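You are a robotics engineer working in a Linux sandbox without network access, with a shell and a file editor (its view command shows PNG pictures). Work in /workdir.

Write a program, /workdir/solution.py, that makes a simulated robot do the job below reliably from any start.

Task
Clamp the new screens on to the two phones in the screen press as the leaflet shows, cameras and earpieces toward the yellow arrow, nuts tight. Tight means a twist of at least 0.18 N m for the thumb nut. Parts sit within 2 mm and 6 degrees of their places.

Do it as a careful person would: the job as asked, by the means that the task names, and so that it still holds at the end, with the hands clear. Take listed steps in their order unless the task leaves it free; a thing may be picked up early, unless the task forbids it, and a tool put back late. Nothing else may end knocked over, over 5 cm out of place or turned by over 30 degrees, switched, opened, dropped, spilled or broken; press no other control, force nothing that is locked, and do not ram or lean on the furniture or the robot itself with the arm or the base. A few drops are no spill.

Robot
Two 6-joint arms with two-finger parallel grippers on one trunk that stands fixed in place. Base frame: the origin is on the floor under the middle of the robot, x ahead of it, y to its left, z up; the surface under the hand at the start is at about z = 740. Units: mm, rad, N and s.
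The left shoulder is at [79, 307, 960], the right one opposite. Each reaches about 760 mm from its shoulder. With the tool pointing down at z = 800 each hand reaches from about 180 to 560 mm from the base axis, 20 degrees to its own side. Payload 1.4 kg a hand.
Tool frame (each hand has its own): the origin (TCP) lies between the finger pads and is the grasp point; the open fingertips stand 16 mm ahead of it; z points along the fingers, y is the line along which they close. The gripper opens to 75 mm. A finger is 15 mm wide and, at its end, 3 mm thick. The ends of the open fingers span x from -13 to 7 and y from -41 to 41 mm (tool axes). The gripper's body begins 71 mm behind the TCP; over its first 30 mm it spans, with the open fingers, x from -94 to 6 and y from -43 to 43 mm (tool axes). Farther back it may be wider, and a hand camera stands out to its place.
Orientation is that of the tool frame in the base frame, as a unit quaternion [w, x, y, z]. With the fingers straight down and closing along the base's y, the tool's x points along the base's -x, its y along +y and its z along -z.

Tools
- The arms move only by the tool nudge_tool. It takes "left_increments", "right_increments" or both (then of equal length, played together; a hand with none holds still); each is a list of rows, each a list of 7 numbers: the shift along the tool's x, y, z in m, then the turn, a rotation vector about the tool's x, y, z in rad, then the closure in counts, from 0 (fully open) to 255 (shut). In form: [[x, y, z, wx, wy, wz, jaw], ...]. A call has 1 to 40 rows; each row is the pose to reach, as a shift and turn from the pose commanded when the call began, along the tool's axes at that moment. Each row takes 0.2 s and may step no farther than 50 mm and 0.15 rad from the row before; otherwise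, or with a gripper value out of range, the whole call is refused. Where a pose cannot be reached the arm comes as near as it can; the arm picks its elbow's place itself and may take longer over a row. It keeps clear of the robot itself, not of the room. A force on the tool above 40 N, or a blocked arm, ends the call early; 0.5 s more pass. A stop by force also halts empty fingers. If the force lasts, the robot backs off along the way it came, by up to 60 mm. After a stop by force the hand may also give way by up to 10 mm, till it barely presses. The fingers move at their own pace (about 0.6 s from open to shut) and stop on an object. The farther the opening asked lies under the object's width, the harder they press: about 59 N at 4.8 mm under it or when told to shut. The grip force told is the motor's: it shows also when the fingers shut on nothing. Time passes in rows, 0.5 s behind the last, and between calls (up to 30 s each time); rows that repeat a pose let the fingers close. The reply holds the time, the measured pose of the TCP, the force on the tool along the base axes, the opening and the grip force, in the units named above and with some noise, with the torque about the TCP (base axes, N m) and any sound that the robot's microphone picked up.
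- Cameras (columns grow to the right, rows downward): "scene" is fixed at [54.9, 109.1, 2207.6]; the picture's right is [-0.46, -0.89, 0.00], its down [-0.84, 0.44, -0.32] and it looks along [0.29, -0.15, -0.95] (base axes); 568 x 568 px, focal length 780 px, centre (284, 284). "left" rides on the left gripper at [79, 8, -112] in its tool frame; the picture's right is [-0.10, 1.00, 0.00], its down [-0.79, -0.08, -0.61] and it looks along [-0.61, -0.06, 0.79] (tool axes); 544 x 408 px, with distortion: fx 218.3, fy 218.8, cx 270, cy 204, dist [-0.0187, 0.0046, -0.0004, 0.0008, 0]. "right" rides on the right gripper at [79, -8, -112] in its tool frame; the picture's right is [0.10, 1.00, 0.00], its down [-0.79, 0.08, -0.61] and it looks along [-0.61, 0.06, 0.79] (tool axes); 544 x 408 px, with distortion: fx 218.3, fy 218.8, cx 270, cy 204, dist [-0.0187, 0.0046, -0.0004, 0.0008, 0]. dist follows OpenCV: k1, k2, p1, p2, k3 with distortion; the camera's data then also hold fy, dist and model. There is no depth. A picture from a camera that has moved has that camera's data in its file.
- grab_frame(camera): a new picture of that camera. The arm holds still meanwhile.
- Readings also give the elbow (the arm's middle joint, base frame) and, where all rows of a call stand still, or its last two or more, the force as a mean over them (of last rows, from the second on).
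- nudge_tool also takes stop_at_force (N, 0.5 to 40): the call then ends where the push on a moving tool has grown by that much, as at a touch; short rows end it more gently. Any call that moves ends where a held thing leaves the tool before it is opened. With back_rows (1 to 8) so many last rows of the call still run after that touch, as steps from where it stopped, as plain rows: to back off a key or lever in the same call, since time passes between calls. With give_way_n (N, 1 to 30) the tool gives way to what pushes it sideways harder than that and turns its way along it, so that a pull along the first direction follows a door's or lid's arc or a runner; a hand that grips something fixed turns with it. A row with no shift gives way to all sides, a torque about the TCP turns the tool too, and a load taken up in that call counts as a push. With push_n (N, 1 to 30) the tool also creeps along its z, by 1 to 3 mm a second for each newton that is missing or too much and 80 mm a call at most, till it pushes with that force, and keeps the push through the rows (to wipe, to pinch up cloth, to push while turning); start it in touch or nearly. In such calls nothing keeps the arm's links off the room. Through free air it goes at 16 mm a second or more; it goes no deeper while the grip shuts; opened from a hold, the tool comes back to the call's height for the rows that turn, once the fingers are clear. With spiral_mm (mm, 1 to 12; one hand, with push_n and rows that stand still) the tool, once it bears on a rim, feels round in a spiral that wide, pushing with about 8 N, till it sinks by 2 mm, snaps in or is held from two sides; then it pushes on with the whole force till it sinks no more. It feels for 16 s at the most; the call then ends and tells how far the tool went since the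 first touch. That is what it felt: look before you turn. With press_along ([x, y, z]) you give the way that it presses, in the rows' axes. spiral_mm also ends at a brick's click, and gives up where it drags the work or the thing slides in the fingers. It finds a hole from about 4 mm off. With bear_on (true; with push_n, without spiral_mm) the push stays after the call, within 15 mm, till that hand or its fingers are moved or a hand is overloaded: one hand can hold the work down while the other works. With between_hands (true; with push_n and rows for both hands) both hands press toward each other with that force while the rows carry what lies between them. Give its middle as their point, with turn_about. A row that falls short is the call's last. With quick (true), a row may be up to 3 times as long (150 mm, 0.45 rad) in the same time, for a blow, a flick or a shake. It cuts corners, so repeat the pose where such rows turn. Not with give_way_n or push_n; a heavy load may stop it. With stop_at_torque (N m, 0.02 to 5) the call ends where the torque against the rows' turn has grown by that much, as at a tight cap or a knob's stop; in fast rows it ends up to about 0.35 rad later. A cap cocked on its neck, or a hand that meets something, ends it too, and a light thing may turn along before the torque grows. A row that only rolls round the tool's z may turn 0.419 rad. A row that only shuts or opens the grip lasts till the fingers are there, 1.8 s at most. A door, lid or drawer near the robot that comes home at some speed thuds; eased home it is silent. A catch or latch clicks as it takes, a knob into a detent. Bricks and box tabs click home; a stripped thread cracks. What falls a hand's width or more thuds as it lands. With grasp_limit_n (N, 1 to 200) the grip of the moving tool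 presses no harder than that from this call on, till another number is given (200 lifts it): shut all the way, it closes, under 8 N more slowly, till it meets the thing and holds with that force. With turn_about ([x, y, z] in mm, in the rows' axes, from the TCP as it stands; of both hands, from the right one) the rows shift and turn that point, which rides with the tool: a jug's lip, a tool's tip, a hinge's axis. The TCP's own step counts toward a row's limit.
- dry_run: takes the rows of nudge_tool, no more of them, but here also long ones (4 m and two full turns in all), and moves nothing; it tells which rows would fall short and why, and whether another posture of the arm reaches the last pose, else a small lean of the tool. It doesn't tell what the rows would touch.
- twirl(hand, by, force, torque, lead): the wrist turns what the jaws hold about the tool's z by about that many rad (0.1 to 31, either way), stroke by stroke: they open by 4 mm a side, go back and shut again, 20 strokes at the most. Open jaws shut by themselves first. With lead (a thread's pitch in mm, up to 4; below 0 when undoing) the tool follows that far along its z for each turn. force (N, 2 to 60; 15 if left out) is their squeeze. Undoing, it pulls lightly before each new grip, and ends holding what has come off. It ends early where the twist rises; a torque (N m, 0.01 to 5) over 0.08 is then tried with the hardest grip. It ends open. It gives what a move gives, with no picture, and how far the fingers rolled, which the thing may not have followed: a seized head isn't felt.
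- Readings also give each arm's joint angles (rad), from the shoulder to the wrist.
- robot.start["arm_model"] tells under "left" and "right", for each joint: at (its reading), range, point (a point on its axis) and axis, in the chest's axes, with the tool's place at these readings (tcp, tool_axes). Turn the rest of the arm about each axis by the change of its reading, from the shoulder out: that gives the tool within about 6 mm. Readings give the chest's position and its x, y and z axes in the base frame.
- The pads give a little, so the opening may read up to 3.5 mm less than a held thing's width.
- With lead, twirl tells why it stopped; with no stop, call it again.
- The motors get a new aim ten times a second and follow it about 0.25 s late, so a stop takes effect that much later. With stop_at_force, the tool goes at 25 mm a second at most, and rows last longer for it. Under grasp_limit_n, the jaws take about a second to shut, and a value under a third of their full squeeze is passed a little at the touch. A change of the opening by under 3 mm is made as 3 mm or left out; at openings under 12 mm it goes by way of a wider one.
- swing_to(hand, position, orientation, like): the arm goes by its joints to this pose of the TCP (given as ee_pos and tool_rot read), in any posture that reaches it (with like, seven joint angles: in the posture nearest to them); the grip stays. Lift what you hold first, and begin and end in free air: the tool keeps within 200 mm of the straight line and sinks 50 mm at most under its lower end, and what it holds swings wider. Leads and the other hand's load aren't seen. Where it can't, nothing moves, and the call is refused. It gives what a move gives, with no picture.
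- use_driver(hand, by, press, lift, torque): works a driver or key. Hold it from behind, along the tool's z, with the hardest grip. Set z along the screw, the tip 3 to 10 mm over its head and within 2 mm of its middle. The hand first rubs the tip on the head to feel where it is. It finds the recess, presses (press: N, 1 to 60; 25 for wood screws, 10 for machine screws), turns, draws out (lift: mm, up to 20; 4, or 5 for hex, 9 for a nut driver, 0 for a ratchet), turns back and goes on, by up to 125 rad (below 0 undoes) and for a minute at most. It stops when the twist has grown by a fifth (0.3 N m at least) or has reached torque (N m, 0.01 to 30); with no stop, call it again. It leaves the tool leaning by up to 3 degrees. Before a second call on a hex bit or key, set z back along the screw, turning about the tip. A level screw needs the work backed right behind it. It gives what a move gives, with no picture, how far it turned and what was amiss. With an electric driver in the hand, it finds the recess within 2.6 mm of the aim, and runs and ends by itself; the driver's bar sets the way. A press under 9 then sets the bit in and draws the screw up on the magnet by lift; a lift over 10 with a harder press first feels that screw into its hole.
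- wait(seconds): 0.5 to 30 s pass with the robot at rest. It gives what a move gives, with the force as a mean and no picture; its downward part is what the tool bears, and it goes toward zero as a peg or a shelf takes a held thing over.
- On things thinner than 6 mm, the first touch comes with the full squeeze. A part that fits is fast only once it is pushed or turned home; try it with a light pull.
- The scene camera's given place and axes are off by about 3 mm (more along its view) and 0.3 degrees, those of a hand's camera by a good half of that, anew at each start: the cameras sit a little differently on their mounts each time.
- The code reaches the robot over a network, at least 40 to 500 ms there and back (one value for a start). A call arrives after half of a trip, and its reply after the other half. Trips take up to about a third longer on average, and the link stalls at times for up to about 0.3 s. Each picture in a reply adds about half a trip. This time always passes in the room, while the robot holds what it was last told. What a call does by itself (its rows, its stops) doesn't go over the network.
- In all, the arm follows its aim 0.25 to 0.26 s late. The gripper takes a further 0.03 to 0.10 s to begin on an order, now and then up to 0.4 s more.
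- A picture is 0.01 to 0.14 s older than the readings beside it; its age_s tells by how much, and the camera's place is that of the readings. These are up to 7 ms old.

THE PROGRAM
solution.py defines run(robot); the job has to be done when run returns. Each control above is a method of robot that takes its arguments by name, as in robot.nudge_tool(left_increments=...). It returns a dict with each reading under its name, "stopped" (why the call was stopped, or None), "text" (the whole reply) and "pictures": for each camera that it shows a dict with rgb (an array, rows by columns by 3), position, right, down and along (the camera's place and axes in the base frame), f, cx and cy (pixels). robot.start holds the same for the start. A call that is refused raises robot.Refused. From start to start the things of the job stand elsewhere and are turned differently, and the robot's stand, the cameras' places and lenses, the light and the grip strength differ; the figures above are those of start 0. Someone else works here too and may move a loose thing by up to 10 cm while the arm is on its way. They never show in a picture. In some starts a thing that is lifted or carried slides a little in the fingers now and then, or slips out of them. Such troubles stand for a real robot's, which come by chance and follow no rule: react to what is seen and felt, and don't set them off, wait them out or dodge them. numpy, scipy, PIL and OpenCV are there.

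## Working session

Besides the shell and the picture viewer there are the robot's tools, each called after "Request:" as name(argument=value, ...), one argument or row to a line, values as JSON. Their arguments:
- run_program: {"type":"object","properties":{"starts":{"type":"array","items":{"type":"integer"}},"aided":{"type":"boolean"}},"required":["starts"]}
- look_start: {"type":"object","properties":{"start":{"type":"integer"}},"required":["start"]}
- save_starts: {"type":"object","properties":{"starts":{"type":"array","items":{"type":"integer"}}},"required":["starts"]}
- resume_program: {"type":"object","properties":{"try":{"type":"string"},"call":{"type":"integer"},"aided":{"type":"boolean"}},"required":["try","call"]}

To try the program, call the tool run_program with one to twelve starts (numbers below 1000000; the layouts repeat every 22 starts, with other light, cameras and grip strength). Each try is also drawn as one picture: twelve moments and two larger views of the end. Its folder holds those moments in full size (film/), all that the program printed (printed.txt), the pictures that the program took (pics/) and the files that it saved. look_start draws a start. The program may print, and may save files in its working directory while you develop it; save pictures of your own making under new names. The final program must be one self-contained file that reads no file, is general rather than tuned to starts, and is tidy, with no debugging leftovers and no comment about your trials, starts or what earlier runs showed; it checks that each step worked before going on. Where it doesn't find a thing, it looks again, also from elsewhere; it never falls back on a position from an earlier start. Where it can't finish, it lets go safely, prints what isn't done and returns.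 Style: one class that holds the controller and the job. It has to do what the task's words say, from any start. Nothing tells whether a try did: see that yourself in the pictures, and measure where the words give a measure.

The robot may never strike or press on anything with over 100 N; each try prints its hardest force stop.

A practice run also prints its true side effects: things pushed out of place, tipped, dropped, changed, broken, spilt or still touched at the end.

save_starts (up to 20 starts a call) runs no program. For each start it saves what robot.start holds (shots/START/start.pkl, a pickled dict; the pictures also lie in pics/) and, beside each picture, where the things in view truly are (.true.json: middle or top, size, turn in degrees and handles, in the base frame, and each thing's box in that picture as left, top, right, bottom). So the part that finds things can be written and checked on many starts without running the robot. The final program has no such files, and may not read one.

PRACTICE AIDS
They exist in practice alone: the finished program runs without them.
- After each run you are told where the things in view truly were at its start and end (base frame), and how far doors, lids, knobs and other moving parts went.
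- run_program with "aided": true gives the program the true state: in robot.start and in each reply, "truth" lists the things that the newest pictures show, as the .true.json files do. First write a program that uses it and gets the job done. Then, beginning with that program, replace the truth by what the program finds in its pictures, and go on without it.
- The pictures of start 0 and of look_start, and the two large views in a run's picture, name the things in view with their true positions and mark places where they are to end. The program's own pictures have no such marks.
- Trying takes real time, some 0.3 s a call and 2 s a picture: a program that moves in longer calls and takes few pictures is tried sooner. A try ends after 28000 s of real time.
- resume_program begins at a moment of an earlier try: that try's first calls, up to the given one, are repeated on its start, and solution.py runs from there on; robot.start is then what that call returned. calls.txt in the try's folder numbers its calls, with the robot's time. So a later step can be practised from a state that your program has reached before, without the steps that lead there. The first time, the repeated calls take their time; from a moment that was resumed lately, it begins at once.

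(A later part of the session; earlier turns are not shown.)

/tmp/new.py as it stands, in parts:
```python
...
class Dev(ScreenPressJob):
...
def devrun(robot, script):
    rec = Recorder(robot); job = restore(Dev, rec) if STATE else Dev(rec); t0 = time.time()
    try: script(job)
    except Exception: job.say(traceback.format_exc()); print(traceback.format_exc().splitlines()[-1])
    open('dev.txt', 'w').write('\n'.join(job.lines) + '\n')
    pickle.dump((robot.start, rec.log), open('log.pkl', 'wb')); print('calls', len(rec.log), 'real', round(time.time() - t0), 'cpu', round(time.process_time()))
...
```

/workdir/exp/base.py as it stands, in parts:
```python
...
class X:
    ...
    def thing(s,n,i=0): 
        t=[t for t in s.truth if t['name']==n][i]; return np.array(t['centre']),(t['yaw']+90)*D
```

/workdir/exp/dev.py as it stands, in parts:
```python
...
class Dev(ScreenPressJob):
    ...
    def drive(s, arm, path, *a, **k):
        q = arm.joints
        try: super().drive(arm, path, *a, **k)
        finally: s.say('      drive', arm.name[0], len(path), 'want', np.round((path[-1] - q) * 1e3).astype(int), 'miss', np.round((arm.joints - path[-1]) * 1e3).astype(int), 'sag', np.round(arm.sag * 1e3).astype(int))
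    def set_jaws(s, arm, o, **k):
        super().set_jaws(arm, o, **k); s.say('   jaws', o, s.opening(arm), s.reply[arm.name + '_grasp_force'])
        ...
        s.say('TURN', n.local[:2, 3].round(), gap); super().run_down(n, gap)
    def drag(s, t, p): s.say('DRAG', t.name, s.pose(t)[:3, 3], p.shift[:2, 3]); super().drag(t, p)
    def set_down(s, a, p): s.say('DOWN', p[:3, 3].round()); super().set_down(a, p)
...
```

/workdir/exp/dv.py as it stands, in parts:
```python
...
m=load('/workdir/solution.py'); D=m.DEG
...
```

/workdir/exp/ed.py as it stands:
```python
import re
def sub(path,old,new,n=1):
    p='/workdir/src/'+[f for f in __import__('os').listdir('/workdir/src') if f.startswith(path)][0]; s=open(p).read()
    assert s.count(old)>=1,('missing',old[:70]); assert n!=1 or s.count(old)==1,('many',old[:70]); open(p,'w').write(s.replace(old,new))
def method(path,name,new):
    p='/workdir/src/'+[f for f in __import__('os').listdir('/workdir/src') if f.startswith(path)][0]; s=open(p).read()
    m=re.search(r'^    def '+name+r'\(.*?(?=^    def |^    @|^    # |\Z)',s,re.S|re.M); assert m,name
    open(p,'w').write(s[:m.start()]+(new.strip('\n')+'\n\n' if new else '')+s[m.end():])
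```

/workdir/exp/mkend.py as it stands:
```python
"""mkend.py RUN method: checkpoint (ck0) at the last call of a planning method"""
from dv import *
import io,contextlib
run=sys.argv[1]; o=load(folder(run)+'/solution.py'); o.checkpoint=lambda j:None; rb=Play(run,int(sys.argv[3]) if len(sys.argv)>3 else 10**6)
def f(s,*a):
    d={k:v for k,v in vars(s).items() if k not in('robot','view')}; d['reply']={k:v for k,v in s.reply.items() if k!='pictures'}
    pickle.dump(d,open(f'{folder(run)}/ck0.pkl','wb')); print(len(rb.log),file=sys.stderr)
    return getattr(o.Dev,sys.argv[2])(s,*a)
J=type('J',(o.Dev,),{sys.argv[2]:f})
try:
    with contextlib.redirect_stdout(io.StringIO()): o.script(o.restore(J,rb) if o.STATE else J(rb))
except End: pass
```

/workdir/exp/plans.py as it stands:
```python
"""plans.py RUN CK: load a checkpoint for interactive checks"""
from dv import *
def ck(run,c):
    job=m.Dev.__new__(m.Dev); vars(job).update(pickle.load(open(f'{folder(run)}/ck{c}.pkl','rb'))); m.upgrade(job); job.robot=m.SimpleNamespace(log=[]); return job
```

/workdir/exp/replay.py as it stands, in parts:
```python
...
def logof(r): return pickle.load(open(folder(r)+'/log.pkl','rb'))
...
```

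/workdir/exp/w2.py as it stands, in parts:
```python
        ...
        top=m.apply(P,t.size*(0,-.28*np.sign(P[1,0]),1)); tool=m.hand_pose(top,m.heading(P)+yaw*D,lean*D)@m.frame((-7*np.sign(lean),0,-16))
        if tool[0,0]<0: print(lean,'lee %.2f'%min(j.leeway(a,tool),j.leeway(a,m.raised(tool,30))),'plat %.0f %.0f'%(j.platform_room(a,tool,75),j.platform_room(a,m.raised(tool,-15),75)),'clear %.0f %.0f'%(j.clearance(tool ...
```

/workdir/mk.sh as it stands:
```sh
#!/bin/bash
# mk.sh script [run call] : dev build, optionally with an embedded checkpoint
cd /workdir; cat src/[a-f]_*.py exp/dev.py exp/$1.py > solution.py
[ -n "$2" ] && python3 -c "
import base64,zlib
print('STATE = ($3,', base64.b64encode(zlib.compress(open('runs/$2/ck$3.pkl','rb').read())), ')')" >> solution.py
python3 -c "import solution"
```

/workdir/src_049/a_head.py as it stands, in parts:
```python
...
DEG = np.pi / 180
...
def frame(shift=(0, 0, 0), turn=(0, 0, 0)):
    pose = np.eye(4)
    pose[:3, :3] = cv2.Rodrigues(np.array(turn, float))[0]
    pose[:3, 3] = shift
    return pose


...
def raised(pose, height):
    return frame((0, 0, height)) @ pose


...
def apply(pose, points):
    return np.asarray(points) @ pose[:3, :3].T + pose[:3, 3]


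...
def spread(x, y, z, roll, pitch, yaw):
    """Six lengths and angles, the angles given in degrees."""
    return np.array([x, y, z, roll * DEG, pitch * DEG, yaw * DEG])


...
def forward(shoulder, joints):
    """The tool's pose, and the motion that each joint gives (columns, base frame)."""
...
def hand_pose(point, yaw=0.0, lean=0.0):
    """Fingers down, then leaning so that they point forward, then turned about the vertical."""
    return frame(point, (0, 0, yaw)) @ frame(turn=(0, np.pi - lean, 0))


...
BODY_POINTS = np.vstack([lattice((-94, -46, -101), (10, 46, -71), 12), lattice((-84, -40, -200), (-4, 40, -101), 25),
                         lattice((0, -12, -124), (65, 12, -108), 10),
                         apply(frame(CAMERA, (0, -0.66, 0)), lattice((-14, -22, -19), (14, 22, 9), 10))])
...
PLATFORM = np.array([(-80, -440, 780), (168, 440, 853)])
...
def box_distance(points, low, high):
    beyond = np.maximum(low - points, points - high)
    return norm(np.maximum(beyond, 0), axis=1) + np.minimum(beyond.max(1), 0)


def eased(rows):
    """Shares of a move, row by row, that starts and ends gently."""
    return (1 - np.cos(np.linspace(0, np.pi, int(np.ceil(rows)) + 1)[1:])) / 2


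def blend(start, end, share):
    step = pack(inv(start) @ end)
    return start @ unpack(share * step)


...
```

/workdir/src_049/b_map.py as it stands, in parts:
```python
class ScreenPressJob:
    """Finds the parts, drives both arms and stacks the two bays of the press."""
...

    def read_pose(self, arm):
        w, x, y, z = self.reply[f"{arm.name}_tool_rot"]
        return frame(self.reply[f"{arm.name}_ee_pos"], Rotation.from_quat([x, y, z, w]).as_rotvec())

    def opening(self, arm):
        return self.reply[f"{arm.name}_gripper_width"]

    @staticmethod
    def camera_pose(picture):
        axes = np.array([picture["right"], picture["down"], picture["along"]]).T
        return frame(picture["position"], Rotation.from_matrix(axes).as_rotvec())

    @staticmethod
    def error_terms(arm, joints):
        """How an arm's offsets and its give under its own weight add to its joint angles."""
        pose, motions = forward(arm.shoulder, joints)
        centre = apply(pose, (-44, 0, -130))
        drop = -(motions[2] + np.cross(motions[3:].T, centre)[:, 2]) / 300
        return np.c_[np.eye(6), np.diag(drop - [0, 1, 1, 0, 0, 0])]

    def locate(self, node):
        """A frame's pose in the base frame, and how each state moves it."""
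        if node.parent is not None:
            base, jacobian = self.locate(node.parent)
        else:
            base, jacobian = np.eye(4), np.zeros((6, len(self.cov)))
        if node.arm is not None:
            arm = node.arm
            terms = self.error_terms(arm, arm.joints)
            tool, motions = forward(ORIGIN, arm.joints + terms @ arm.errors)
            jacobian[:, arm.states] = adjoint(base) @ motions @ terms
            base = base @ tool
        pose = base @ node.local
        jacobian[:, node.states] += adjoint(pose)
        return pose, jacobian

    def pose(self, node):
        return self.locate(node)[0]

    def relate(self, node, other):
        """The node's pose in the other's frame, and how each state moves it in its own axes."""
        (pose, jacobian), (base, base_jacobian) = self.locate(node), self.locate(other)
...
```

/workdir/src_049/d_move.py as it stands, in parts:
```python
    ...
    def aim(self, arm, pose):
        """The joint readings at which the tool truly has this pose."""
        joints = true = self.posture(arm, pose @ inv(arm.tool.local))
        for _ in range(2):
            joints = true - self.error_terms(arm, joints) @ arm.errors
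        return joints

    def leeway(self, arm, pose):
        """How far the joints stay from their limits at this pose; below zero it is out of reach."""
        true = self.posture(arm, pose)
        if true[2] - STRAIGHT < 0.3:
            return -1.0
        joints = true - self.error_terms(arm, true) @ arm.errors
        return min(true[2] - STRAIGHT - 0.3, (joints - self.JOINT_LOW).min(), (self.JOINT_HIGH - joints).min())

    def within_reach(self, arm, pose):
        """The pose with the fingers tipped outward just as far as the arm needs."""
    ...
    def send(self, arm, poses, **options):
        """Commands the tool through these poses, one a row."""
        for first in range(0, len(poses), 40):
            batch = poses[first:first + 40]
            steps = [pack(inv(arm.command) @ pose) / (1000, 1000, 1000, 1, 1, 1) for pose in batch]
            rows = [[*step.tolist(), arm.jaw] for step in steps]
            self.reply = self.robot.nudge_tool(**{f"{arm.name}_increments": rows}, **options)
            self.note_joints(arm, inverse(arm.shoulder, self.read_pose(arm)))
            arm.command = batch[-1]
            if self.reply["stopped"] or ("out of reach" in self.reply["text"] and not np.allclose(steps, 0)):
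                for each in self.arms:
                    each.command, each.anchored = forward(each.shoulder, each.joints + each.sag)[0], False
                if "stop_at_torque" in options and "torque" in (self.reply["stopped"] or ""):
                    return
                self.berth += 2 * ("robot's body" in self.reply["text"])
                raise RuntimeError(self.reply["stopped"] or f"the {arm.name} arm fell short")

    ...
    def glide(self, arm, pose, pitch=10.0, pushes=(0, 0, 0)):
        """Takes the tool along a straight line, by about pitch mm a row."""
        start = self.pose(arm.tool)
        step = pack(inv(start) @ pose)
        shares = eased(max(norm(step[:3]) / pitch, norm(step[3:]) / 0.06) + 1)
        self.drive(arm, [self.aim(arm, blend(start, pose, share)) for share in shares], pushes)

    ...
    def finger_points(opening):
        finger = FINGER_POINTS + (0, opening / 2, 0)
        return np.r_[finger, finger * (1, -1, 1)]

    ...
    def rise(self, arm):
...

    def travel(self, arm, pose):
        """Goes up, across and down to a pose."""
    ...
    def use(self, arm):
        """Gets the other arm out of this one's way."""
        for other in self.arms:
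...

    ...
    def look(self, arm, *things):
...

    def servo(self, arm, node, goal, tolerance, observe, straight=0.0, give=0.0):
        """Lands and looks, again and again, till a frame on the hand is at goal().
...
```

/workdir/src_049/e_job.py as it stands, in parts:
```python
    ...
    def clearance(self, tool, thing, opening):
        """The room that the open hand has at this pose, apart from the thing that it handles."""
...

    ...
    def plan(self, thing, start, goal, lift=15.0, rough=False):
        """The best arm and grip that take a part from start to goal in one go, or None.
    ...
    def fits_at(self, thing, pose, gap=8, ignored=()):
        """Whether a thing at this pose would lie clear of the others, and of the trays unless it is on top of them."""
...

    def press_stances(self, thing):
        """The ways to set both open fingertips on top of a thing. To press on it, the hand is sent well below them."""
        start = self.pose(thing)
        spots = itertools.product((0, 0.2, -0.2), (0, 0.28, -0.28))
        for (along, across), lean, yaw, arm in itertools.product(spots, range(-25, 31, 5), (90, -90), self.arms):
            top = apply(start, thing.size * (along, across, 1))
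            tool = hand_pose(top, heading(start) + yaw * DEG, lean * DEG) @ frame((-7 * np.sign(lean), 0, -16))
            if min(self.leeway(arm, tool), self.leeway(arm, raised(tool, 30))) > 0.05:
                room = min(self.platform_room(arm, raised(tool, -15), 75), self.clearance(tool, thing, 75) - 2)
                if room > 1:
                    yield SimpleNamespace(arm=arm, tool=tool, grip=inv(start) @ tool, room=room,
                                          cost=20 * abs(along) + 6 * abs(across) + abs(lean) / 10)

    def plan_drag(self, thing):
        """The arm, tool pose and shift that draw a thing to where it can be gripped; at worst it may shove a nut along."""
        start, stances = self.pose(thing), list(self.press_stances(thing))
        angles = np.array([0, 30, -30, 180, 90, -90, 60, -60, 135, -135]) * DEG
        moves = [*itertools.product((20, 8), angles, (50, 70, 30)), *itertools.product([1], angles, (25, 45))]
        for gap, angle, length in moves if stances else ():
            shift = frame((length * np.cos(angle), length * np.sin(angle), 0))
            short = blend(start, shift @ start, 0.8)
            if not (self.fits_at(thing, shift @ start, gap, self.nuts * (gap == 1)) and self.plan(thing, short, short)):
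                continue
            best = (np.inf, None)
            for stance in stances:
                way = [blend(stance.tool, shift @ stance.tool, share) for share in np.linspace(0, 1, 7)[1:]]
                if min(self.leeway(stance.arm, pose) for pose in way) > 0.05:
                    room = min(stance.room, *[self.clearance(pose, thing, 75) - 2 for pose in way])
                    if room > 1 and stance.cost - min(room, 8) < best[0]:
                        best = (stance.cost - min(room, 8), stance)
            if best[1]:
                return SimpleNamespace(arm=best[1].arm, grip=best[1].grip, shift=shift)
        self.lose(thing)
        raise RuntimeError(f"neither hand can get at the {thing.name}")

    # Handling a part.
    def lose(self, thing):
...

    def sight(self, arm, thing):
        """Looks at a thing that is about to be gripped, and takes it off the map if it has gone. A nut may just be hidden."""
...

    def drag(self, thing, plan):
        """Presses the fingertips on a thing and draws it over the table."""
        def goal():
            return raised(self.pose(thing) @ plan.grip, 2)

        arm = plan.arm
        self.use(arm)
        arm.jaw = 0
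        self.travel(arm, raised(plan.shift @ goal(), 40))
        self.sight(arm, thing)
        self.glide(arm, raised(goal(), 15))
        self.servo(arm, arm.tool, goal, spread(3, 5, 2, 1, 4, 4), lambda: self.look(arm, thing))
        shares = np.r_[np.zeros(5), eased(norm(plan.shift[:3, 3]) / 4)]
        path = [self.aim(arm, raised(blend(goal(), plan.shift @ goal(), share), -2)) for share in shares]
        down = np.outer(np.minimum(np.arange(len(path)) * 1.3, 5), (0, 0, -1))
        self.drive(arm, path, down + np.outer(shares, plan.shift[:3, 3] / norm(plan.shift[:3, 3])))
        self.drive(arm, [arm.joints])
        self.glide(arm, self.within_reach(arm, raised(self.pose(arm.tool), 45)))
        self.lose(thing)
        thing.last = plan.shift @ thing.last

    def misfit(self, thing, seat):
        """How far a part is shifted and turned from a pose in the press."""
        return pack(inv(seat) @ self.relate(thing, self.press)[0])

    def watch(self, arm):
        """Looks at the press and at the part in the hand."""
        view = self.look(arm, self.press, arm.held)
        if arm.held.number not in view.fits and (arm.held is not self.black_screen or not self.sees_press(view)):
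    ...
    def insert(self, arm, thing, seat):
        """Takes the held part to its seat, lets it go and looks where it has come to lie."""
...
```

```bash
cd /workdir && python3 - <<'EOF'
import sys; sys.path.insert(0,'exp')
from ed import *
method('e','platform_room','''
    def platform_room(self, arm, tool, opening, *more_points, descent=np.inf):
        """The room that the hand has as it comes down past the platform, both truly and by the readings."""
        def room(pose):
            placed = apply(pose, points)
            placed[:, 2] += np.clip(PLATFORM[0, 2] - placed[:, 2], 0, descent)
            return box_distance(placed, *PLATFORM).min() - self.berth

        points = np.vstack([self.finger_points(opening), BODY_POINTS, *more_points])
        true = room(tool)
        return true if true > 25 else min(true, room(forward(arm.shoulder, self.aim(arm, tool))[0]))
''')
method('e','press_stances','''
    @staticmethod
    def hooks(thing):
        """The ways to reach over a thing and set the shut fingertips behind one of its sides."""
        _, width, height = thing.size
        for side, bank, depth, yaw in itertools.product((1, -1), np.array([0, 25, 35, 45]) * DEG, (0.7, 0.45), (0, np.pi)):
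            behind = width / 2 + depth * height * np.tan(bank + 10 * DEG) + 3 * np.cos(bank) + 1
            tip = frame((0, -side * behind, (1 - depth) * height + 3 * np.sin(bank)), (-side * bank, 0, 0))
            yield SimpleNamespace(grip=tip @ hand_pose((0, 0, 16), yaw), opening=0, force=0, side=side, cost=bank - 12 * depth)

    @staticmethod
    def presses(thing):
        """The ways to press both open fingertips on top of a thing."""
        for along, lean, yaw in itertools.product((0, 0.15, -0.15), range(-20, 31, 5), (90, -90)):
            grip = hand_pose(thing.size * (along, 0, 1), yaw * DEG, lean * DEG) @ frame((-7 * np.sign(lean), 0, -16))
            yield SimpleNamespace(grip=grip, opening=75, force=5, side=0, cost=10 + 20 * abs(along) + abs(lean) / 10)

    def drag_room(self, arm, thing, stance, shift):
        """The least room that the hand has in a drag. To press, it is sent well below the thing, and its wrist gives."""
        tool = self.pose(thing) @ stance.grip
        way = [tool @ frame((0, 0, -30)), *[blend(tool, shift @ tool, share) for share in np.linspace(0, 1, 5)]]
        if min(self.leeway(arm, pose) for pose in way) < 0.05:
            return -np.inf
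        room = min(self.platform_room(arm, raised(tool, -3 * stance.force), stance.opening, descent=0),
                   self.platform_room(arm, shift @ way[0], stance.opening))
        return room if room < 0 else min(room, *[self.clearance(pose, thing, stance.opening) - stance.force for pose in way])
''')
method('e','plan_drag','''
    def plan_drag(self, thing):
        """The arm, stance and shift that draw a thing to where it can be gripped; at worst it may shove a nut along."""
        start = self.pose(thing)
        stances = [*(self.hooks(thing) if thing.kind != "screen" else ()), *self.presses(thing)]
        angles = np.array([0, 30, -30, 180, 90, -90, 60, -60, 135, -135]) * DEG
        for gap, angle, length in [*itertools.product((20, 8), angles, (50, 70, 30)), *itertools.product([1], angles, (25, 45))]:
            way = np.array([np.cos(angle), np.sin(angle), 0])
            shift, short = frame(length * way), frame(0.8 * length * way) @ start
            if not (self.fits_at(thing, shift @ start, gap, self.nuts * (gap == 1)) and self.plan(thing, short, short)):
                continue
            best = (np.inf, None)
            for arm, stance in itertools.product(self.arms, stances):
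                if not stance.side or stance.side * way @ start[:3, 1] > 0.92:
                    room = min(self.drag_room(arm, thing, stance, shift), 8)
                    if room > 0 and stance.cost - room < best[0]:
                        best = (stance.cost - room, SimpleNamespace(**vars(stance), arm=arm, shift=shift))
            if best[1]:
                return best[1]
        self.lose(thing)
        raise RuntimeError(f"neither hand can get at the {thing.name}")
''')
method('e','drag','''
    def drag(self, thing, plan):
        """Sets the fingertips behind a thing or on it, and draws it over the table."""
        def poised():
            return self.pose(thing) @ plan.grip @ frame((0, 0, -2 if plan.force else -18))

        arm, way = plan.arm, plan.shift[:3, 3]
        self.use(arm)
        self.set_jaws(arm, plan.opening)
        self.travel(arm, raised(plan.shift @ poised(), 40))
        self.sight(arm, thing)
        try:
            self.glide(arm, raised(poised(), 12))
            self.servo(arm, arm.tool, poised, spread(2.5, 2, 2, 1.5, 3, 3), lambda: self.look(arm, thing))
            tool = self.pose(thing) @ plan.grip
            self.glide(arm, tool, 2)
            shares = np.r_[np.zeros(1 + plan.force), eased(norm(way) / 3)]
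            path = [self.aim(arm, frame(share * way) @ tool) for share in shares]
            down = np.outer(np.minimum(np.arange(len(path)), plan.force + 0.5), (0, 0, -1))
            self.drive(arm, path, down + np.outer(shares, way / norm(way)))
            self.drive(arm, [arm.joints])
        finally:
            self.glide(arm, self.within_reach(arm, raised(self.pose(arm.tool), 10) @ frame((0, 0, -45))))
            self.rise(arm)
            self.set_jaws(arm, 75)
        self.lose(thing)
        thing.last = plan.shift @ thing.last
''')
sub('d','self.berth += 2 * ("robot\'s body" in self.reply["text"])','self.berth += "robot\'s body" in self.reply["text"]')
EOF
sed -i "s/s.say('DRAG', t.name, s.pose(t)\[:3, 3\], p.shift\[:2, 3\]); super/isinstance(s.robot, Recorder) and checkpoint(s); s.say('DRAG', t.name, s.pose(t)[:3, 3], p.shift[:2, 3], p.arm.name, p.force, p.grip[:3, 2] * 57); super/" exp/dev.py
./mk.sh x5; cd exp; export OMP_NUM_THREADS=1
(for a in "049_start122 233" "049_start112 219" "048_start90 0" ; do set -- $a; c=$(grep -m1 DRAG ../runs/$1/dev.txt | grep -o '^\[[0-9]*' | tr -d '['); python3 mkend.py $1 plan_drag $c; done &
for a in 049_start116 048_start89 035_start78; do c=$(grep -m1 DRAG ../runs/$a/dev.txt | grep -o '^\[[0-9]*' | tr -d '['); python3 mkend.py $a plan_drag $c; done; wait) 2>&1 | tr '\n' ' '
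cat > w3.py <<'EOF'
from plans import *
import time
for run in sys.argv[1:]:
  j=ck(run,0); t=[b for b in j.bars if not b.done][0]; L=t.local.copy(); TL=j.table.local.copy(); j.berth=5; print(run,j.pose(t)[:3,3])
  for z in (729,740,751):
    o=[]
    for dx in (0,-5):
      t0=time.time(); t.local=m.frame((dx,0,0))@L; t.found=True; j.table.local=m.raised(TL,z-TL[2,3])
      try: p=j.plan_drag(t); T=j.pose(t)@p.grip; o.append('%s F%d %s bank %.0f tip %s room %.0f lee %.2f %.0fs'%(p.arm.name[0],p.force,p.shift[:2,3].round(),np.arcsin(abs(p.grip[1,2]))/D,m.apply(p.grip,(0,0,16))[1:],j.drag_room(p.arm,t,p,p.shift),j.leeway(p.arm,T),time.time()-t0))
      except RuntimeError as e: o.append('NONE %.0fs'%(time.time()-t0))
    print('  ',z,' | '.join(o),flush=True)
EOF
timeout 300 python3 w3.py 048_start100 049_start111 049_start122 049_start112 049_start116 035_start78
```

```text
233 219 347 211 209 220 048_start100 [ 189.3 -132.2  734.8]
   729 r F0 [45.  0.] bank 35 tip [25.5  4.7] room 2 lee 0.70 33s | NONE 46s
   740 r F5 [50.  0.] bank 10 tip [ 6.9 11.2] room 4 lee 0.60 1s | l F5 [50.  0.] bank 10 tip [ 6.9 11.2] room 0 lee 0.36 1s
   751 l F5 [50.  0.] bank 10 tip [ 6.9 11.2] room 4 lee 0.33 1s | l F5 [50.  0.] bank 10 tip [ 6.9 11.2] room 2 lee 0.39 1s
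049_start111 [ 199.6 -186.   729.7]
   729 r F0 [30.  0.] bank 35 tip [25.5  4.7] room 5 lee 0.69 2s | r F0 [50.  0.] bank 35 tip [23.   7.2] room 2 lee 0.68 1s
   740 r F5 [50.  0.] bank 10 tip [ 6.9 11.2] room 2 lee 0.44 1s | r F0 [50.  0.] bank 35 tip [23.   7.2] room 2 lee 0.68 1s
   751 r F5 [50.  0.] bank 10 tip [ 6.9 11.2] room 8 lee 0.53 1s | r F5 [50.  0.] bank 10 tip [ 6.9 11.2] room 3 lee 0.51 1s
049_start122 [ 194.4 -129.9  731.8]
   729 r F0 [45.  0.] bank 35 tip [25.5  4.7] room 2 lee 0.70 34s | r F0 [50.  0.] bank 35 tip [23.   7.2] room 1 lee 0.70 1s
   740 r F5 [50.  0.] bank 10 tip [ 6.9 11.2] room 4 lee 0.59 1s | l F5 [50.  0.] bank 10 tip [ 6.9 11.2] room 4 lee 0.36 1s
   751 l F5 [50.  0.] bank 10 tip [ 6.9 11.2] room 8 lee 0.34 1s | l F5 [50.  0.] bank 10 tip [ 6.9 11.2] room 7 lee 0.39 1s
049_start112 [ 204.8 -110.8  740.4]
   729 r F0 [50.  0.] bank 25 tip [23.6  4.3] room 0 lee 0.64 1s | r F0 [50.  0.] bank 35 tip [23.   7.2] room 1 lee 0.68 1s
   740 r F0 [50.  0.] bank 25 tip [23.6  4.3] room 1 lee 0.64 1s | r F0 [50.  0.] bank 35 tip [23.   7.2] room 1 lee 0.64 1s
   751 r F0 [50.  0.] bank 25 tip [23.6  4.3] room 1 lee 0.64 1s | r F0 [50.  0.] bank 35 tip [23.   7.2] room 1 lee 0.61 1s
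049_start116 [ 199.3 -138.5  735.6]
   729 r F0 [50.  0.] bank 35 tip [25.5  4.7] room 8 lee 0.69 1s | r F0 [50.  0.] bank 45 tip [28.1  5.1] room 12 lee 0.53 1s
   740 r F0 [50.  0.] bank 35 tip [25.5  4.7] room 8 lee 0.66 1s | r F0 [50.  0.] bank 45 tip [28.1  5.1] room 8 lee 0.50 1s
   751 r F0 [50.  0.] bank 45 tip [28.1  5.1] room 9 lee 0.45 1s | r F0 [50.  0.] bank 45 tip [28.1  5.1] room 4 lee 0.47 1s
035_start78 [ 194.1 -131.7  741.1]
   729 r F0 [45.  0.] bank 35 tip [25.5  4.7] room 2 lee 0.70 33s | r F0 [50.  0.] bank 35 tip [23.   7.2] room 2 lee 0.70 1s
   740 r F5 [50.  0.] bank 10 tip [ 6.9 11.2] room 4 lee 0.60 1s | l F5 [50.  0.] bank 10 tip [ 6.9 11.2] room 4 lee 0.36 1s
   751 l F5 [50.  0.] bank 10 tip [ 6.9 11.2] room 8 lee 0.33 1s | l F5 [50.  0.] bank 10 tip [ 6.9 11.2] room 6 lee 0.40 1s
```

```bash
cd /workdir && python3 - <<'EOF'
import sys; sys.path.insert(0,'exp')
from ed import *
method('e','hooks','''
    def hooks(thing):
        """The ways to reach over a thing and set the shut fingertips behind one of its sides; the hand rights itself as it pulls."""
        def grip(bank):
            behind = width / 2 + depth * height * np.tan(bank + 10 * DEG) + 3 * np.cos(bank) + 1
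            tip = frame((0, -side * behind, (1 - depth) * height + 3 * np.sin(bank)), (-side * bank, 0, 0))
            return tip @ hand_pose((0, 0, 16), yaw)

        _, width, height = thing.size
        for side, bank, depth, yaw in itertools.product((1, -1), np.array([0, 25, 35, 42, 50]) * DEG, (0.7, 0.5), (0, np.pi)):
            yield SimpleNamespace(grip=grip(bank), end=grip(0.4 * bank), opening=0, force=0, side=side, cost=bank - 12 * depth)
''')
sub('e','SimpleNamespace(grip=grip, opening=75,','SimpleNamespace(grip=grip, end=grip, opening=75,')
sub('e','''        tool = self.pose(thing) @ stance.grip
        way = [tool @ frame((0, 0, -30)), *[blend(tool, shift @ tool, share) for share in np.linspace(0, 1, 5)]]
''','''        tool, end = self.pose(thing) @ stance.grip, shift @ self.pose(thing) @ stance.end
        way = [raised(end, 40), tool @ frame((0, 0, -18)), *[blend(tool, end, share) for share in np.linspace(0, 1, 5)]]
''')
sub('e','self.platform_room(arm, shift @ way[0], stance.opening))','self.platform_room(arm, end, stance.opening))')
method('e','drag','''
    def drag(self, thing, plan):
        """Sets the fingertips behind a thing or on it, and draws it over the table."""
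        def poised():
            return self.pose(thing) @ plan.grip @ frame((0, 0, -2 if plan.force else -18))

        def end():
            return plan.shift @ self.pose(thing) @ plan.end

        arm, way = plan.arm, plan.shift[:3, 3]
        self.use(arm)
        self.set_jaws(arm, plan.opening)
        self.travel(arm, raised(end(), 40))
        self.sight(arm, thing)
        try:
            self.glide(arm, raised(poised(), 11))
            self.servo(arm, arm.tool, poised, spread(2.5, 2, 2, 1.5, 3, 3), lambda: self.look(arm, thing))
            tool = self.pose(thing) @ plan.grip
            self.glide(arm, tool, 2)
            shares = np.r_[np.zeros(1 + plan.force), eased(norm(way) / 2.5)]
            down = np.outer(np.minimum(np.arange(len(shares)), plan.force + 0.5), (0, 0, -1))
            self.drive(arm, [self.aim(arm, blend(tool, end(), share)) for share in shares], down + np.outer(shares, way / norm(way)))
            self.drive(arm, [arm.joints])
        finally:
            self.glide(arm, raised(end(), 45))
        self.lose(thing)
        thing.last = plan.shift @ thing.last
''')
EOF
./mk.sh x5; cd exp; export OMP_NUM_THREADS=1; timeout 500 python3 w3.py 048_start100 049_start111 049_start122 049_start112 049_start116 035_start78
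```

```text
048_start100 [ 189.3 -132.2  734.8]
   729 r F0 [50.  0.] bank 50 tip [30.1  5.3] room 11 lee 0.44 1s | r F0 [50.  0.] bank 50 tip [30.1  5.3] room 6 lee 0.45 1s
   740 r F0 [50.  0.] bank 50 tip [30.1  5.3] room 6 lee 0.41 1s | r F0 [50.  0.] bank 50 tip [30.1  5.3] room 1 lee 0.42 1s
   751 l F5 [50.  0.] bank 10 tip [ 6.9 11.2] room 7 lee 0.40 1s | l F5 [50.  0.] bank 10 tip [ 6.9 11.2] room 2 lee 0.39 1s
049_start111 [ 199.6 -186.   729.7]
   729 r F0 [50.  0.] bank 42 tip [27.2  5. ] room 11 lee 0.66 1s | r F0 [50.  0.] bank 50 tip [30.1  5.3] room 9 lee 0.54 1s
   740 r F0 [50.  0.] bank 50 tip [30.1  5.3] room 9 lee 0.49 1s | r F0 [50.  0.] bank 50 tip [26.6  7.3] room 6 lee 0.49 1s
   751 r F0 [50.  0.] bank 50 tip [30.1  5.3] room 2 lee 0.46 1s | r F5 [50.  0.] bank 10 tip [ 6.9 11.2] room 3 lee 0.51 1s
049_start122 [ 194.4 -129.9  731.8]
   729 r F0 [50.  0.] bank 50 tip [30.1  5.3] room 10 lee 0.43 1s | r F0 [50.  0.] bank 50 tip [30.1  5.3] room 6 lee 0.45 1s
   740 r F0 [50.  0.] bank 50 tip [30.1  5.3] room 5 lee 0.41 1s | r F0 [50.  0.] bank 50 tip [30.1  5.3] room 1 lee 0.42 1s
   751 l F5 [50.  0.] bank 10 tip [ 6.9 11.2] room 8 lee 0.34 1s | l F5 [50.  0.] bank 10 tip [ 6.9 11.2] room 7 lee 0.39 1s
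049_start112 [ 204.8 -110.8  740.4]
   729 r F0 [50.  0.] bank 35 tip [25.5  4.7] room 15 lee 0.68 1s | r F0 [50.  0.] bank 35 tip [25.5  4.7] room 10 lee 0.69 1s
   740 r F0 [50.  0.] bank 35 tip [25.5  4.7] room 15 lee 0.64 1s | r F0 [50.  0.] bank 35 tip [25.5  4.7] room 10 lee 0.66 1s
   751 r F0 [50.  0.] bank 35 tip [25.5  4.7] room 11 lee 0.61 1s | r F0 [50.  0.] bank 50 tip [30.1  5.3] room 7 lee 0.37 1s
049_start116 [ 199.3 -138.5  735.6]
   729 r F0 [50.  0.] bank 35 tip [25.5  4.7] room 8 lee 0.69 1s | r F0 [50.  0.] bank 42 tip [27.2  5. ] room 11 lee 0.59 1s
   740 r F0 [50.  0.] bank 35 tip [25.5  4.7] room 8 lee 0.66 1s | r F0 [50.  0.] bank 50 tip [30.1  5.3] room 9 lee 0.41 1s
   751 r F0 [50.  0.] bank 42 tip [27.2  5. ] room 8 lee 0.51 1s | r F0 [50.  0.] bank 50 tip [30.1  5.3] room 5 lee 0.38 1s
035_start78 [ 194.1 -131.7  741.1]
   729 r F0 [50.  0.] bank 42 tip [27.2  5. ] room 8 lee 0.58 1s | r F0 [50.  0.] bank 50 tip [30.1  5.3] room 7 lee 0.46 1s
   740 r F0 [50.  0.] bank 50 tip [30.1  5.3] room 6 lee 0.41 1s | r F0 [50.  0.] bank 50 tip [30.1  5.3] room 2 lee 0.43 1s
   751 r F0 [50.  0.] bank 50 tip [26.6  7.3] room 1 lee 0.37 1s | l F5 [50.  0.] bank 10 tip [ 6.9 11.2] room 6 lee 0.40 1s
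```

```bash
cd /workdir && python3 - <<'EOF'
import sys; sys.path.insert(0,'exp')
from ed import *
sub('e','self.platform_room(arm, end, stance.opening))','self.platform_room(arm, end, 75))')
EOF
cat exp/x9.py; cp runs/049_start111/ck0.pkl runs/049_start111/ck230.pkl; cp runs/049_start122/ck0.pkl runs/049_start122/ck233.pkl; cp runs/049_start112/ck0.pkl runs/049_start112/ck219.pkl; cp runs/049_start116/ck0.pkl runs/049_start116/ck347.pkl; grep -m1 DRAG runs/035_start78/dev.txt; cp runs/035_start78/ck0.pkl runs/035_start78/ck220.pkl
cat > exp/x10.py <<'EOF'
def script(job):
    install = job.install
    def only_bars(things, seats):
        if things is job.nuts: raise RuntimeError('enough')
        install(things, seats)
    job.install = only_bars; job.add_tray = lambda t: None; job.run()
def run(robot): devrun(robot, script)
EOF
./mk.sh x5; (cd exp; timeout 500 python3 w3.py 048_start100 049_start111); ./mk.sh x10 049_start111 230
```

```text
Dev.find = lambda s, things: (things is s.things and STATE is not None) or ScreenPressJob.find(s, things)
def _tray(s, t):
    if STATE is None or t.kind is None: ScreenPressJob.add_tray(s, t)
Dev.add_tray = _tray
Dev.clamp = lambda s: None
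def script(job): job.run()
def run(robot): devrun(robot, script)
[220] DRAG bar [ 194.1 -131.7  741.1] [50.  0.]
048_start100 [ 189.3 -132.2  734.8]
   729 r F0 [50.  0.] bank 50 tip [30.1  5.3] room 4 lee 0.44 1s | r F0 [50.  0.] bank 50 tip [26.6  7.3] room 0 lee 0.44 1s
   740 r F0 [50.  0.] bank 50 tip [30.1  5.3] room 4 lee 0.41 1s | r F0 [50.  0.] bank 50 tip [26.6  7.3] room 0 lee 0.41 1s
   751 l F5 [50.  0.] bank 10 tip [ 6.9 11.2] room 7 lee 0.40 1s | l F5 [50.  0.] bank 10 tip [ 6.9 11.2] room 2 lee 0.39 1s
049_start111 [ 199.6 -186.   729.7]
   729 r F0 [50.  0.] bank 42 tip [27.2  5. ] room 9 lee 0.66 1s | r F0 [50.  0.] bank 50 tip [30.1  5.3] room 5 lee 0.54 1s
   740 r F0 [50.  0.] bank 50 tip [30.1  5.3] room 9 lee 0.49 1s | r F0 [50.  0.] bank 50 tip [30.1  5.3] room 4 lee 0.51 1s
   751 r F0 [50.  0.] bank 50 tip [30.1  5.3] room 2 lee 0.46 1s | r F5 [50.  0.] bank 10 tip [ 6.9 11.2] room 3 lee 0.51 1s
```

```bash
cd /workdir && (head -5 exp/x9.py; cat <<'EOF'
def _install(s, things, seats):
    if things is not s.nuts: ScreenPressJob.install(s, things, seats)
Dev.install = _install
def script(job): job.run()
def run(robot): devrun(robot, script)
EOF
) > exp/x10.py; ./mk.sh x10 049_start111 230
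```

```text
(no output)
```

Request:
resume_program(
  try="049_start111",
  call=230,
)

```text
start 111: the program ran to its end; ended at 637 s after 48 calls; force stops 0; side effects: none; picture: runs/050_start111/film.png
truly, at the start (base frame, mm): screen press middle [402.0, -222.0, 762.0], turned -108.0 degrees; blue phone mould middle [486.0, -87.0, 741.0], turned -103.0 degrees; screenless blue phone middle [365.0, 64.0, 745.0], turned -109.0 degrees; black phone screen middle [509.0, 14.0, 743.0], turned -109.0 degrees; pressure pad middle [320.0, -35.0, 734.0], turned 78.0 degrees; pressure bar middle [199.0, -189.0, 736.0], turned -14.0 degrees; red phone mould middle [381.0, -387.0, 741.0], turned -105.0 degrees; screenless red phone middle [183.0, -513.0, 745.0], turned -93.0 degrees; white phone screen middle [335.0, -520.0, 743.0], turned -93.0 degrees; pressure pad middle [212.0, -352.0, 734.0], turned 71.0 degrees; pressure bar middle [263.0, -197.0, 736.0], turned -15.0 degrees; thumb nut middle [563.0, -258.0, 739.0], turned -25.0 degrees; thumb nut middle [601.0, -141.0, 739.0], turned 163.0 degrees; thumb nut middle [615.0, -437.0, 739.0], turned 153.0 degrees; thumb nut middle [521.0, -473.0, 739.0], turned -90.0 degrees; return box right front ear middle [408.0, 333.0, 732.0], turned to 0.0 degrees (shut 90.0, open 0.0)
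truly, at the end (base frame, mm): screen press middle [402.0, -222.0, 762.0], turned -108.0 degrees; blue phone mould middle [416.0, -179.0, 755.0], turned -108.0 degrees; screenless blue phone middle [416.0, -178.0, 756.0], turned -108.0 degrees; black phone screen middle [416.0, -178.0, 761.0], turned -108.0 degrees; pressure pad middle [416.0, -179.0, 765.0], turned 72.0 degrees; pressure bar middle [388.0, -266.0, 774.0], turned -108.0 degrees; red phone mould middle [389.0, -266.0, 755.0], turned -108.0 degrees; screenless red phone middle [389.0, -266.0, 756.0], turned -108.0 degrees; white phone screen middle [388.0, -266.0, 761.0], turned -108.0 degrees; pressure pad middle [389.0, -266.0, 765.0], turned 72.0 degrees; pressure bar middle [416.0, -179.0, 774.0], turned -108.0 degrees; thumb nut middle [563.0, -258.0, 739.0], turned -25.0 degrees; thumb nut middle [601.0, -141.0, 739.0], turned 163.0 degrees; thumb nut middle [615.0, -437.0, 739.0], turned 153.0 degrees; thumb nut middle [521.0, -473.0, 739.0], turned -90.0 degrees; beige parts mat middle [259.0, -516.0, 736.0], turned -93.0 degrees
truly, parts that move: return box right front ear turns from 90 (shut) to 0 (open) degrees: 0 at the start, 0 to 0 on the way, 0 at the end; return box inner wall turns from 90 (shut) to 0 (open) degrees: 0 at the start, 0 to 0 on the way, 0 at the end
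Trying again: stopped in row 5 (right hand): the held thing left the tool; the commanded pose is now the measured one.
Both screens are clamped on, and all four nuts are tight.
calls 48 real 122 cpu 15
```

```bash
cd /workdir && head -32 runs/050_start111/dev.txt | cut -c1-150; cd exp; python3 - <<'EOF'
from dv import *
_,L=logof('050_start111')
for i,(n,k,c) in enumerate(L[:16]):
    if n=='nudge_tool': print(i+1,len(list(k.values())[0]),np.array(c['right_ee_pos']),np.array(c['right_wrist_force']),c['right_gripper_width'],c['stopped'])
EOF
```

```text
[0] DRAG bar [ 199.6 -186.   729.7] [50.  0.] right 0 [  0.   38.1 -42.4]
[1]    jaws 0 0.0 46.2
[2]       drive r 29 want [  294  -204   586   -99   266 -1360] miss [ 4  7 -8  4 -1  0] sag [ 0 -1 -1 -2  1 -1]
[3]       see bar:1.00/0 pre:0.99/0 redmou:1.00/0 blumou:0.81/0 bar:1.00/0 pad:1.00/0 
[4]       drive r 9 want [-111  305 -135  238  238 -235] miss [ 0 -1  2 -6  2  2] sag [ 0 -1 -1 -2  1 -1]
[5]       drive r 10 want [  2  40  -4 -35  -4   1] miss [ 0  1 -2 -4  1 -4] sag [ 0 -1 -1 -2  1 -1]
[6]       see bar:0.96/0 
[6]    servo tool [-1.7 -1.   0.7  0.2 -0.1 -0.5] 0.7
[7]       drive r 10 want [ 25  25  44 -75  14  30] miss [-6  2 -1  4  3 -7] sag [ 0 -2  0 -1  0  0]
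[8]       drive r 21 want [  84 -242  134 -289 -257  209] miss [ 3 -6 -3 27  7 11] sag [ 0 -2  0 -1  0  0]
[9]       drive r 1 want [0 0 0 0 0 0] miss [ 1  1 -1  8  3 -1] sag [ 0 -2  0 -1  0  0]
[10]       drive r 6 want [  -4 -147  -30  151  -10  -11] miss [-3 -2 -3  3  5 -2] sag [ 0 -2  0 -1  0  0]
[11]       drive r 25 want [-161 -259 -174  225 -221 1170] miss [-2 -1 -1  0  3 -7] sag [ 0 -2  0 -1  0  0]
[12]       see pre:0.86/0 bar:0.98/0 redmou:0.89/0 blumou:0.87/0 pad:0.93/0 
[12]   cand bar [ 249.5 -185.9    0.3] [0. 0. 1.] 1.00 1.00 20
[12]   cand bar [ 238. -189.    0.] [0. 0. 1.] 1.00 1.00 0
[12]   cand bar [ 247. -162.    0.] [0. 0. 1.] 1.00 0.51 4
[12]   cand bar [ 232. -213.    0.] [0. 0. 1.] 1.00 0.74 18
[12]   cand bar [ 236.4 -188.5    5.1] [ 0.3 -0.1  0.9] 1.00 1.00 4
[12]   cand bar [ 239.6 -189.5    5.1] [-0.3  0.1  0.9] 1.00 1.00 5
[12]   cand bar [ 245.4 -161.5    5.1] [ 0.3 -0.1  0.9] 1.00 0.73 23
[12]   cand bar [ 230.4 -212.5    5.1] [ 0.3 -0.1  0.9] 1.00 0.72 14
[12]   cand bar [ 233.6 -213.5    5.1] [-0.3  0.1  0.9] 1.00 0.67 13
[12]   cand bar [ 234.6 -187.9   10.6] [ 0.7 -0.2  0.7] 1.00 0.61 5
[12]   cand bar [ 241.4 -190.1   10.6] [-0.7  0.2  0.7] 1.00 0.94 14
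[12]   cand bar [ 240.6 -163.9   10.6] [ 0.7 -0.2  0.7] 1.00 0.61 18
[12]   cand bar [ 247.4 -166.1   10.6] [-0.7  0.2  0.7] 1.00 0.95 28
[12]   cand bar [ 233.2 -187.5   15. ] [ 1.  -0.3  0. ] 1.00 0.86 9
[12]   cand bar [ 239.2 -163.5   15. ] [ 1.  -0.3  0. ] 1.00 0.69 11
[12]   cand bar [ 224.2 -211.5   15. ] [ 1.  -0.3  0. ] 1.00 0.68 10
[12]   cand bar [ 238. -186.   11.] [0. 0. 1.] 1.00 1.00 5
[12]   cand bar [ 229. -210.   11.] [0. 0. 1.] 1.00 0.63 15
1 2 [ 414.7 -177.4  832.8] [ 2.1  1.2 -1.3] 0.0 None
2 30 [ 226.3 -177.8  789.3] [ 0.1 -1.8  1. ] 0.0 None
4 10 [ 188.1 -183.9  772.4] [-1.8  0.3  1.8] 0.0 None
5 11 [ 189.3 -183.3  760.3] [-1.7  0.1  1.9] 0.0 None
7 11 [ 176.5 -182.2  748.3] [-0.2 -0.8  1.5] 0.0 None
8 22 [ 220.4 -179.9  753. ] [2.2 0.2 0.3] 0.0 None
9 2 [ 218.6 -180.3  753.5] [ 1.4  0.  -1.3] 0.0 None
10 7 [ 225.7 -179.   795.2] [ 0.4  0.6 -1.4] 0.0 None
11 26 [ 271.7 -183.7  891.6] [2.7 0.8 0.6] 74.5 None
13 2 [ 272.6 -183.5  891.7] [0.6 0.7 0.7] 43.8 None
14 25 [ 232.5 -185.   792.9] [ 0.6 -1.2  2.4] 43.8 None
16 15 [ 231.2 -186.2  747.9] [-0.3  0.9  2. ] 43.8 None
```

```bash
cd /workdir && ./mk.sh x10 035_start78 220; cat > hk.sh <<'EOF'
#!/bin/bash
cd /workdir; grep -E "DRAG|PICK|TROUBLE|servo tool" runs/$1/dev.txt | cut -c1-130; cd exp; python3 - <<EOS
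from dv import *
_,L=logof('$1')
for i,(n,k,c) in enumerate(L[:13]):
    if n=='nudge_tool':
        h=list(k)[0].split('_')[0]; print(i+1,h[0],len(list(k.values())[0]),np.array(c[h+'_ee_pos']),np.array(c[h+'_wrist_force']))
EOS
EOF
chmod +x hk.sh
```

```text
(no output)
```

Request:
resume_program(
  try="035_start78",
  call=220,
)

```text
start 78: the program ran to its end; ended at 544 s after 40 calls; force stops 0; side effects: none; picture: runs/051_start78/film.png
truly, at the start (base frame, mm): screen press middle [392.0, -173.0, 773.0], turned -103.0 degrees; blue phone mould middle [459.0, -11.0, 753.0], turned -84.0 degrees; screenless blue phone middle [310.0, 146.0, 756.0], turned -93.0 degrees; black phone screen middle [462.0, 139.0, 754.0], turned -93.0 degrees; pressure pad middle [284.0, 39.0, 746.0], turned 84.0 degrees; pressure bar middle [193.0, -131.0, 747.0], turned -6.0 degrees; red phone mould middle [462.0, -357.0, 753.0], turned 78.0 degrees; screenless red phone middle [285.0, -445.0, 756.0], turned -95.0 degrees; white phone screen middle [436.0, -459.0, 754.0], turned -95.0 degrees; pressure pad middle [238.0, -308.0, 746.0], turned -100.0 degrees; pressure bar middle [254.0, -149.0, 747.0], turned -9.0 degrees; thumb nut middle [585.0, 91.0, 750.0], turned -99.0 degrees; thumb nut middle [573.0, -149.0, 750.0], turned 171.0 degrees; thumb nut middle [529.0, -211.0, 750.0], turned 148.0 degrees; thumb nut middle [531.0, -270.0, 750.0], turned -103.0 degrees; return box right front ear middle [335.0, 394.0, 744.0], turned to 0.0 degrees (shut 90.0, open 0.0)
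truly, at the end (base frame, mm): screen press middle [392.0, -173.0, 773.0], turned -103.0 degrees; blue phone mould middle [402.0, -128.0, 767.0], turned -103.0 degrees; screenless blue phone middle [402.0, -128.0, 767.0], turned -103.0 degrees; black phone screen middle [402.0, -128.0, 772.0], turned -103.0 degrees; pressure pad middle [402.0, -128.0, 777.0], turned 77.0 degrees; pressure bar middle [402.0, -128.0, 785.0], turned -103.0 degrees; red phone mould middle [382.0, -218.0, 767.0], turned 77.0 degrees; screenless red phone middle [382.0, -217.0, 767.0], turned -103.0 degrees; white phone screen middle [382.0, -218.0, 772.0], turned -103.0 degrees; pressure pad middle [382.0, -218.0, 777.0], turned -102.0 degrees; pressure bar middle [382.0, -218.0, 785.0], turned -103.0 degrees; thumb nut middle [585.0, 91.0, 750.0], turned -99.0 degrees; thumb nut middle [573.0, -149.0, 750.0], turned 171.0 degrees; thumb nut middle [529.0, -211.0, 750.0], turned 148.0 degrees; thumb nut middle [531.0, -270.0, 750.0], turned -103.0 degrees; return box right front ear middle [335.0, 394.0, 744.0], turned to 0.0 degrees (shut 90.0, open 0.0)
truly, parts that move: return box right front ear turns from 90 (shut) to 0 (open) degrees: 0 at the start, 0 to 0 on the way, 0 at the end
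Both screens are clamped on, and all four nuts are tight.
calls 40 real 106 cpu 13
```

```bash
cd /workdir && ./hk.sh 051_start78; ./mk.sh x10 049_start122 233
```

```text
[0] DRAG bar [ 194.1 -131.7  741.1] [50.  0.] right 0 [  0.   43.7 -36.6]
[6]    servo tool [-1.5  0.1  0.4  0.3 -0.2 -0.4] 0.6
[12] PICK bar right lean 5 cost 1 [-0.9  0.  18.5] at [ 235.6 -132.7  740.6]
[17]    servo tool [-1.2  0.4  0.1  0.2  0.  -0.1] 0.3
1 r 2 [ 380.5 -217.3  844.2] [ 1.1  1.  -2.1]
2 r 31 [ 221.6 -123.5  801.9] [-0.4 -0.5  1.4]
4 r 11 [ 185.4 -126.1  782.5] [-3.  -1.5  1.7]
5 r 11 [ 185.9 -124.6  772.3] [-1.9 -0.9  1.9]
7 r 11 [ 171.9 -124.8  761.5] [-0.2 -0.9  1.6]
8 r 22 [ 218.1 -125.   765.4] [2.9 1.5 0.2]
9 r 2 [ 216.7 -125.7  766.3] [ 3.3  1.9 -1.9]
10 r 7 [ 220.8 -124.5  806. ] [ 1.5  0.1 -2.5]
11 r 29 [ 264.6 -128.1  892.4] [2.4 1.9 0.3]
13 r 2 [ 265.2 -128.6  892.3] [1.5 1.3 0.3]
```

Request:
resume_program(
  try="049_start122",
  call=233,
)

```text
start 122: the program ran to its end; ended at 550 s after 36 calls; force stops 0; side effects: none; picture: runs/052_start122/film.png
truly, at the start (base frame, mm): screen press middle [392.0, -173.0, 763.0], turned -103.0 degrees; blue phone mould middle [459.0, -11.0, 743.0], turned -84.0 degrees; screenless blue phone middle [310.0, 146.0, 746.0], turned -93.0 degrees; black phone screen middle [462.0, 139.0, 744.0], turned -93.0 degrees; pressure pad middle [284.0, 39.0, 736.0], turned 84.0 degrees; pressure bar middle [193.0, -131.0, 737.0], turned -6.0 degrees; red phone mould middle [462.0, -357.0, 743.0], turned 78.0 degrees; screenless red phone middle [285.0, -445.0, 746.0], turned -95.0 degrees; white phone screen middle [436.0, -459.0, 744.0], turned -95.0 degrees; pressure pad middle [238.0, -308.0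, 736.0], turned -100.0 degrees; pressure bar middle [254.0, -149.0, 737.0], turned -9.0 degrees; thumb nut middle [585.0, 91.0, 740.0], turned -99.0 degrees; thumb nut middle [573.0, -149.0, 740.0], turned 171.0 degrees; thumb nut middle [529.0, -211.0, 740.0], turned 148.0 degrees; thumb nut middle [531.0, -270.0, 740.0], turned -103.0 degrees; brown parts mat middle [386.0, 143.0, 738.0], turned -93.0 degrees
truly, at the end (base frame, mm): screen press middle [392.0, -173.0, 763.0], turned -103.0 degrees; blue phone mould middle [402.0, -128.0, 757.0], turned -103.0 degrees; screenless blue phone middle [402.0, -128.0, 757.0], turned -102.0 degrees; black phone screen middle [402.0, -128.0, 762.0], turned -103.0 degrees; pressure pad middle [402.0, -128.0, 767.0], turned 77.0 degrees; pressure bar middle [402.0, -128.0, 775.0], turned -103.0 degrees; red phone mould middle [382.0, -218.0, 757.0], turned 77.0 degrees; screenless red phone middle [382.0, -219.0, 757.0], turned -103.0 degrees; white phone screen middle [382.0, -219.0, 762.0], turned -103.0 degrees; pressure pad middle [382.0, -218.0, 767.0], turned -102.0 degrees; pressure bar middle [382.0, -218.0, 775.0], turned -103.0 degrees; thumb nut middle [585.0, 91.0, 740.0], turned -99.0 degrees; thumb nut middle [573.0, -149.0, 740.0], turned 171.0 degrees; thumb nut middle [529.0, -211.0, 740.0], turned 148.0 degrees; thumb nut middle [531.0, -270.0, 740.0], turned -103.0 degrees; return box right front ear middle [335.0, 394.0, 734.0], turned to 0.0 degrees (shut 90.0, open 0.0)
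truly, parts that move: return box right front ear turns from 90 (shut) to 0 (open) degrees: 0 at the start, 0 to 0 on the way, 0 at the end
Both screens are clamped on, and all four nuts are tight.
calls 36 real 91 cpu 12
```

```bash
cd /workdir && ./hk.sh 052_start122
```

```text
[0] DRAG bar [ 194.4 -129.9  731.8] [50.  0.] right 0 [  0.   43.7 -36.6]
[6]    servo tool [-0.7  1.2 -0.5 -0.1  0.   0.1] 0.6
[12] PICK bar right lean 5 cost 1 [-0.9  0.  18.5] at [ 234.5 -131.3  731.3]
[17]    servo tool [-0.7  0.8  0.2  0.1 -0.2 -0.3] 0.5
1 r 2 [ 378.4 -216.2  836.2] [ 0.6  0.6 -1.2]
2 r 31 [ 220.9 -123.9  793. ] [0.1 0.  2. ]
4 r 11 [ 185.1 -125.5  773.2] [-3.5 -0.6  2.5]
5 r 11 [ 185.3 -125.8  763.5] [-1.7 -0.5  1.9]
7 r 12 [ 171.4 -125.   752. ] [ 0.7 -1.2  0.5]
8 r 22 [ 216.9 -124.9  755.6] [2.2 1.5 0.9]
9 r 2 [ 215.7 -125.2  756.4] [ 1.9  2.1 -1. ]
10 r 7 [ 221.9 -123.7  797. ] [ 0.   0.3 -1.8]
11 r 29 [ 264.8 -126.9  892.9] [ 3.2  2.7 -1.4]
13 r 2 [ 265.9 -128.4  892.8] [3.6 2.5 0.1]
```

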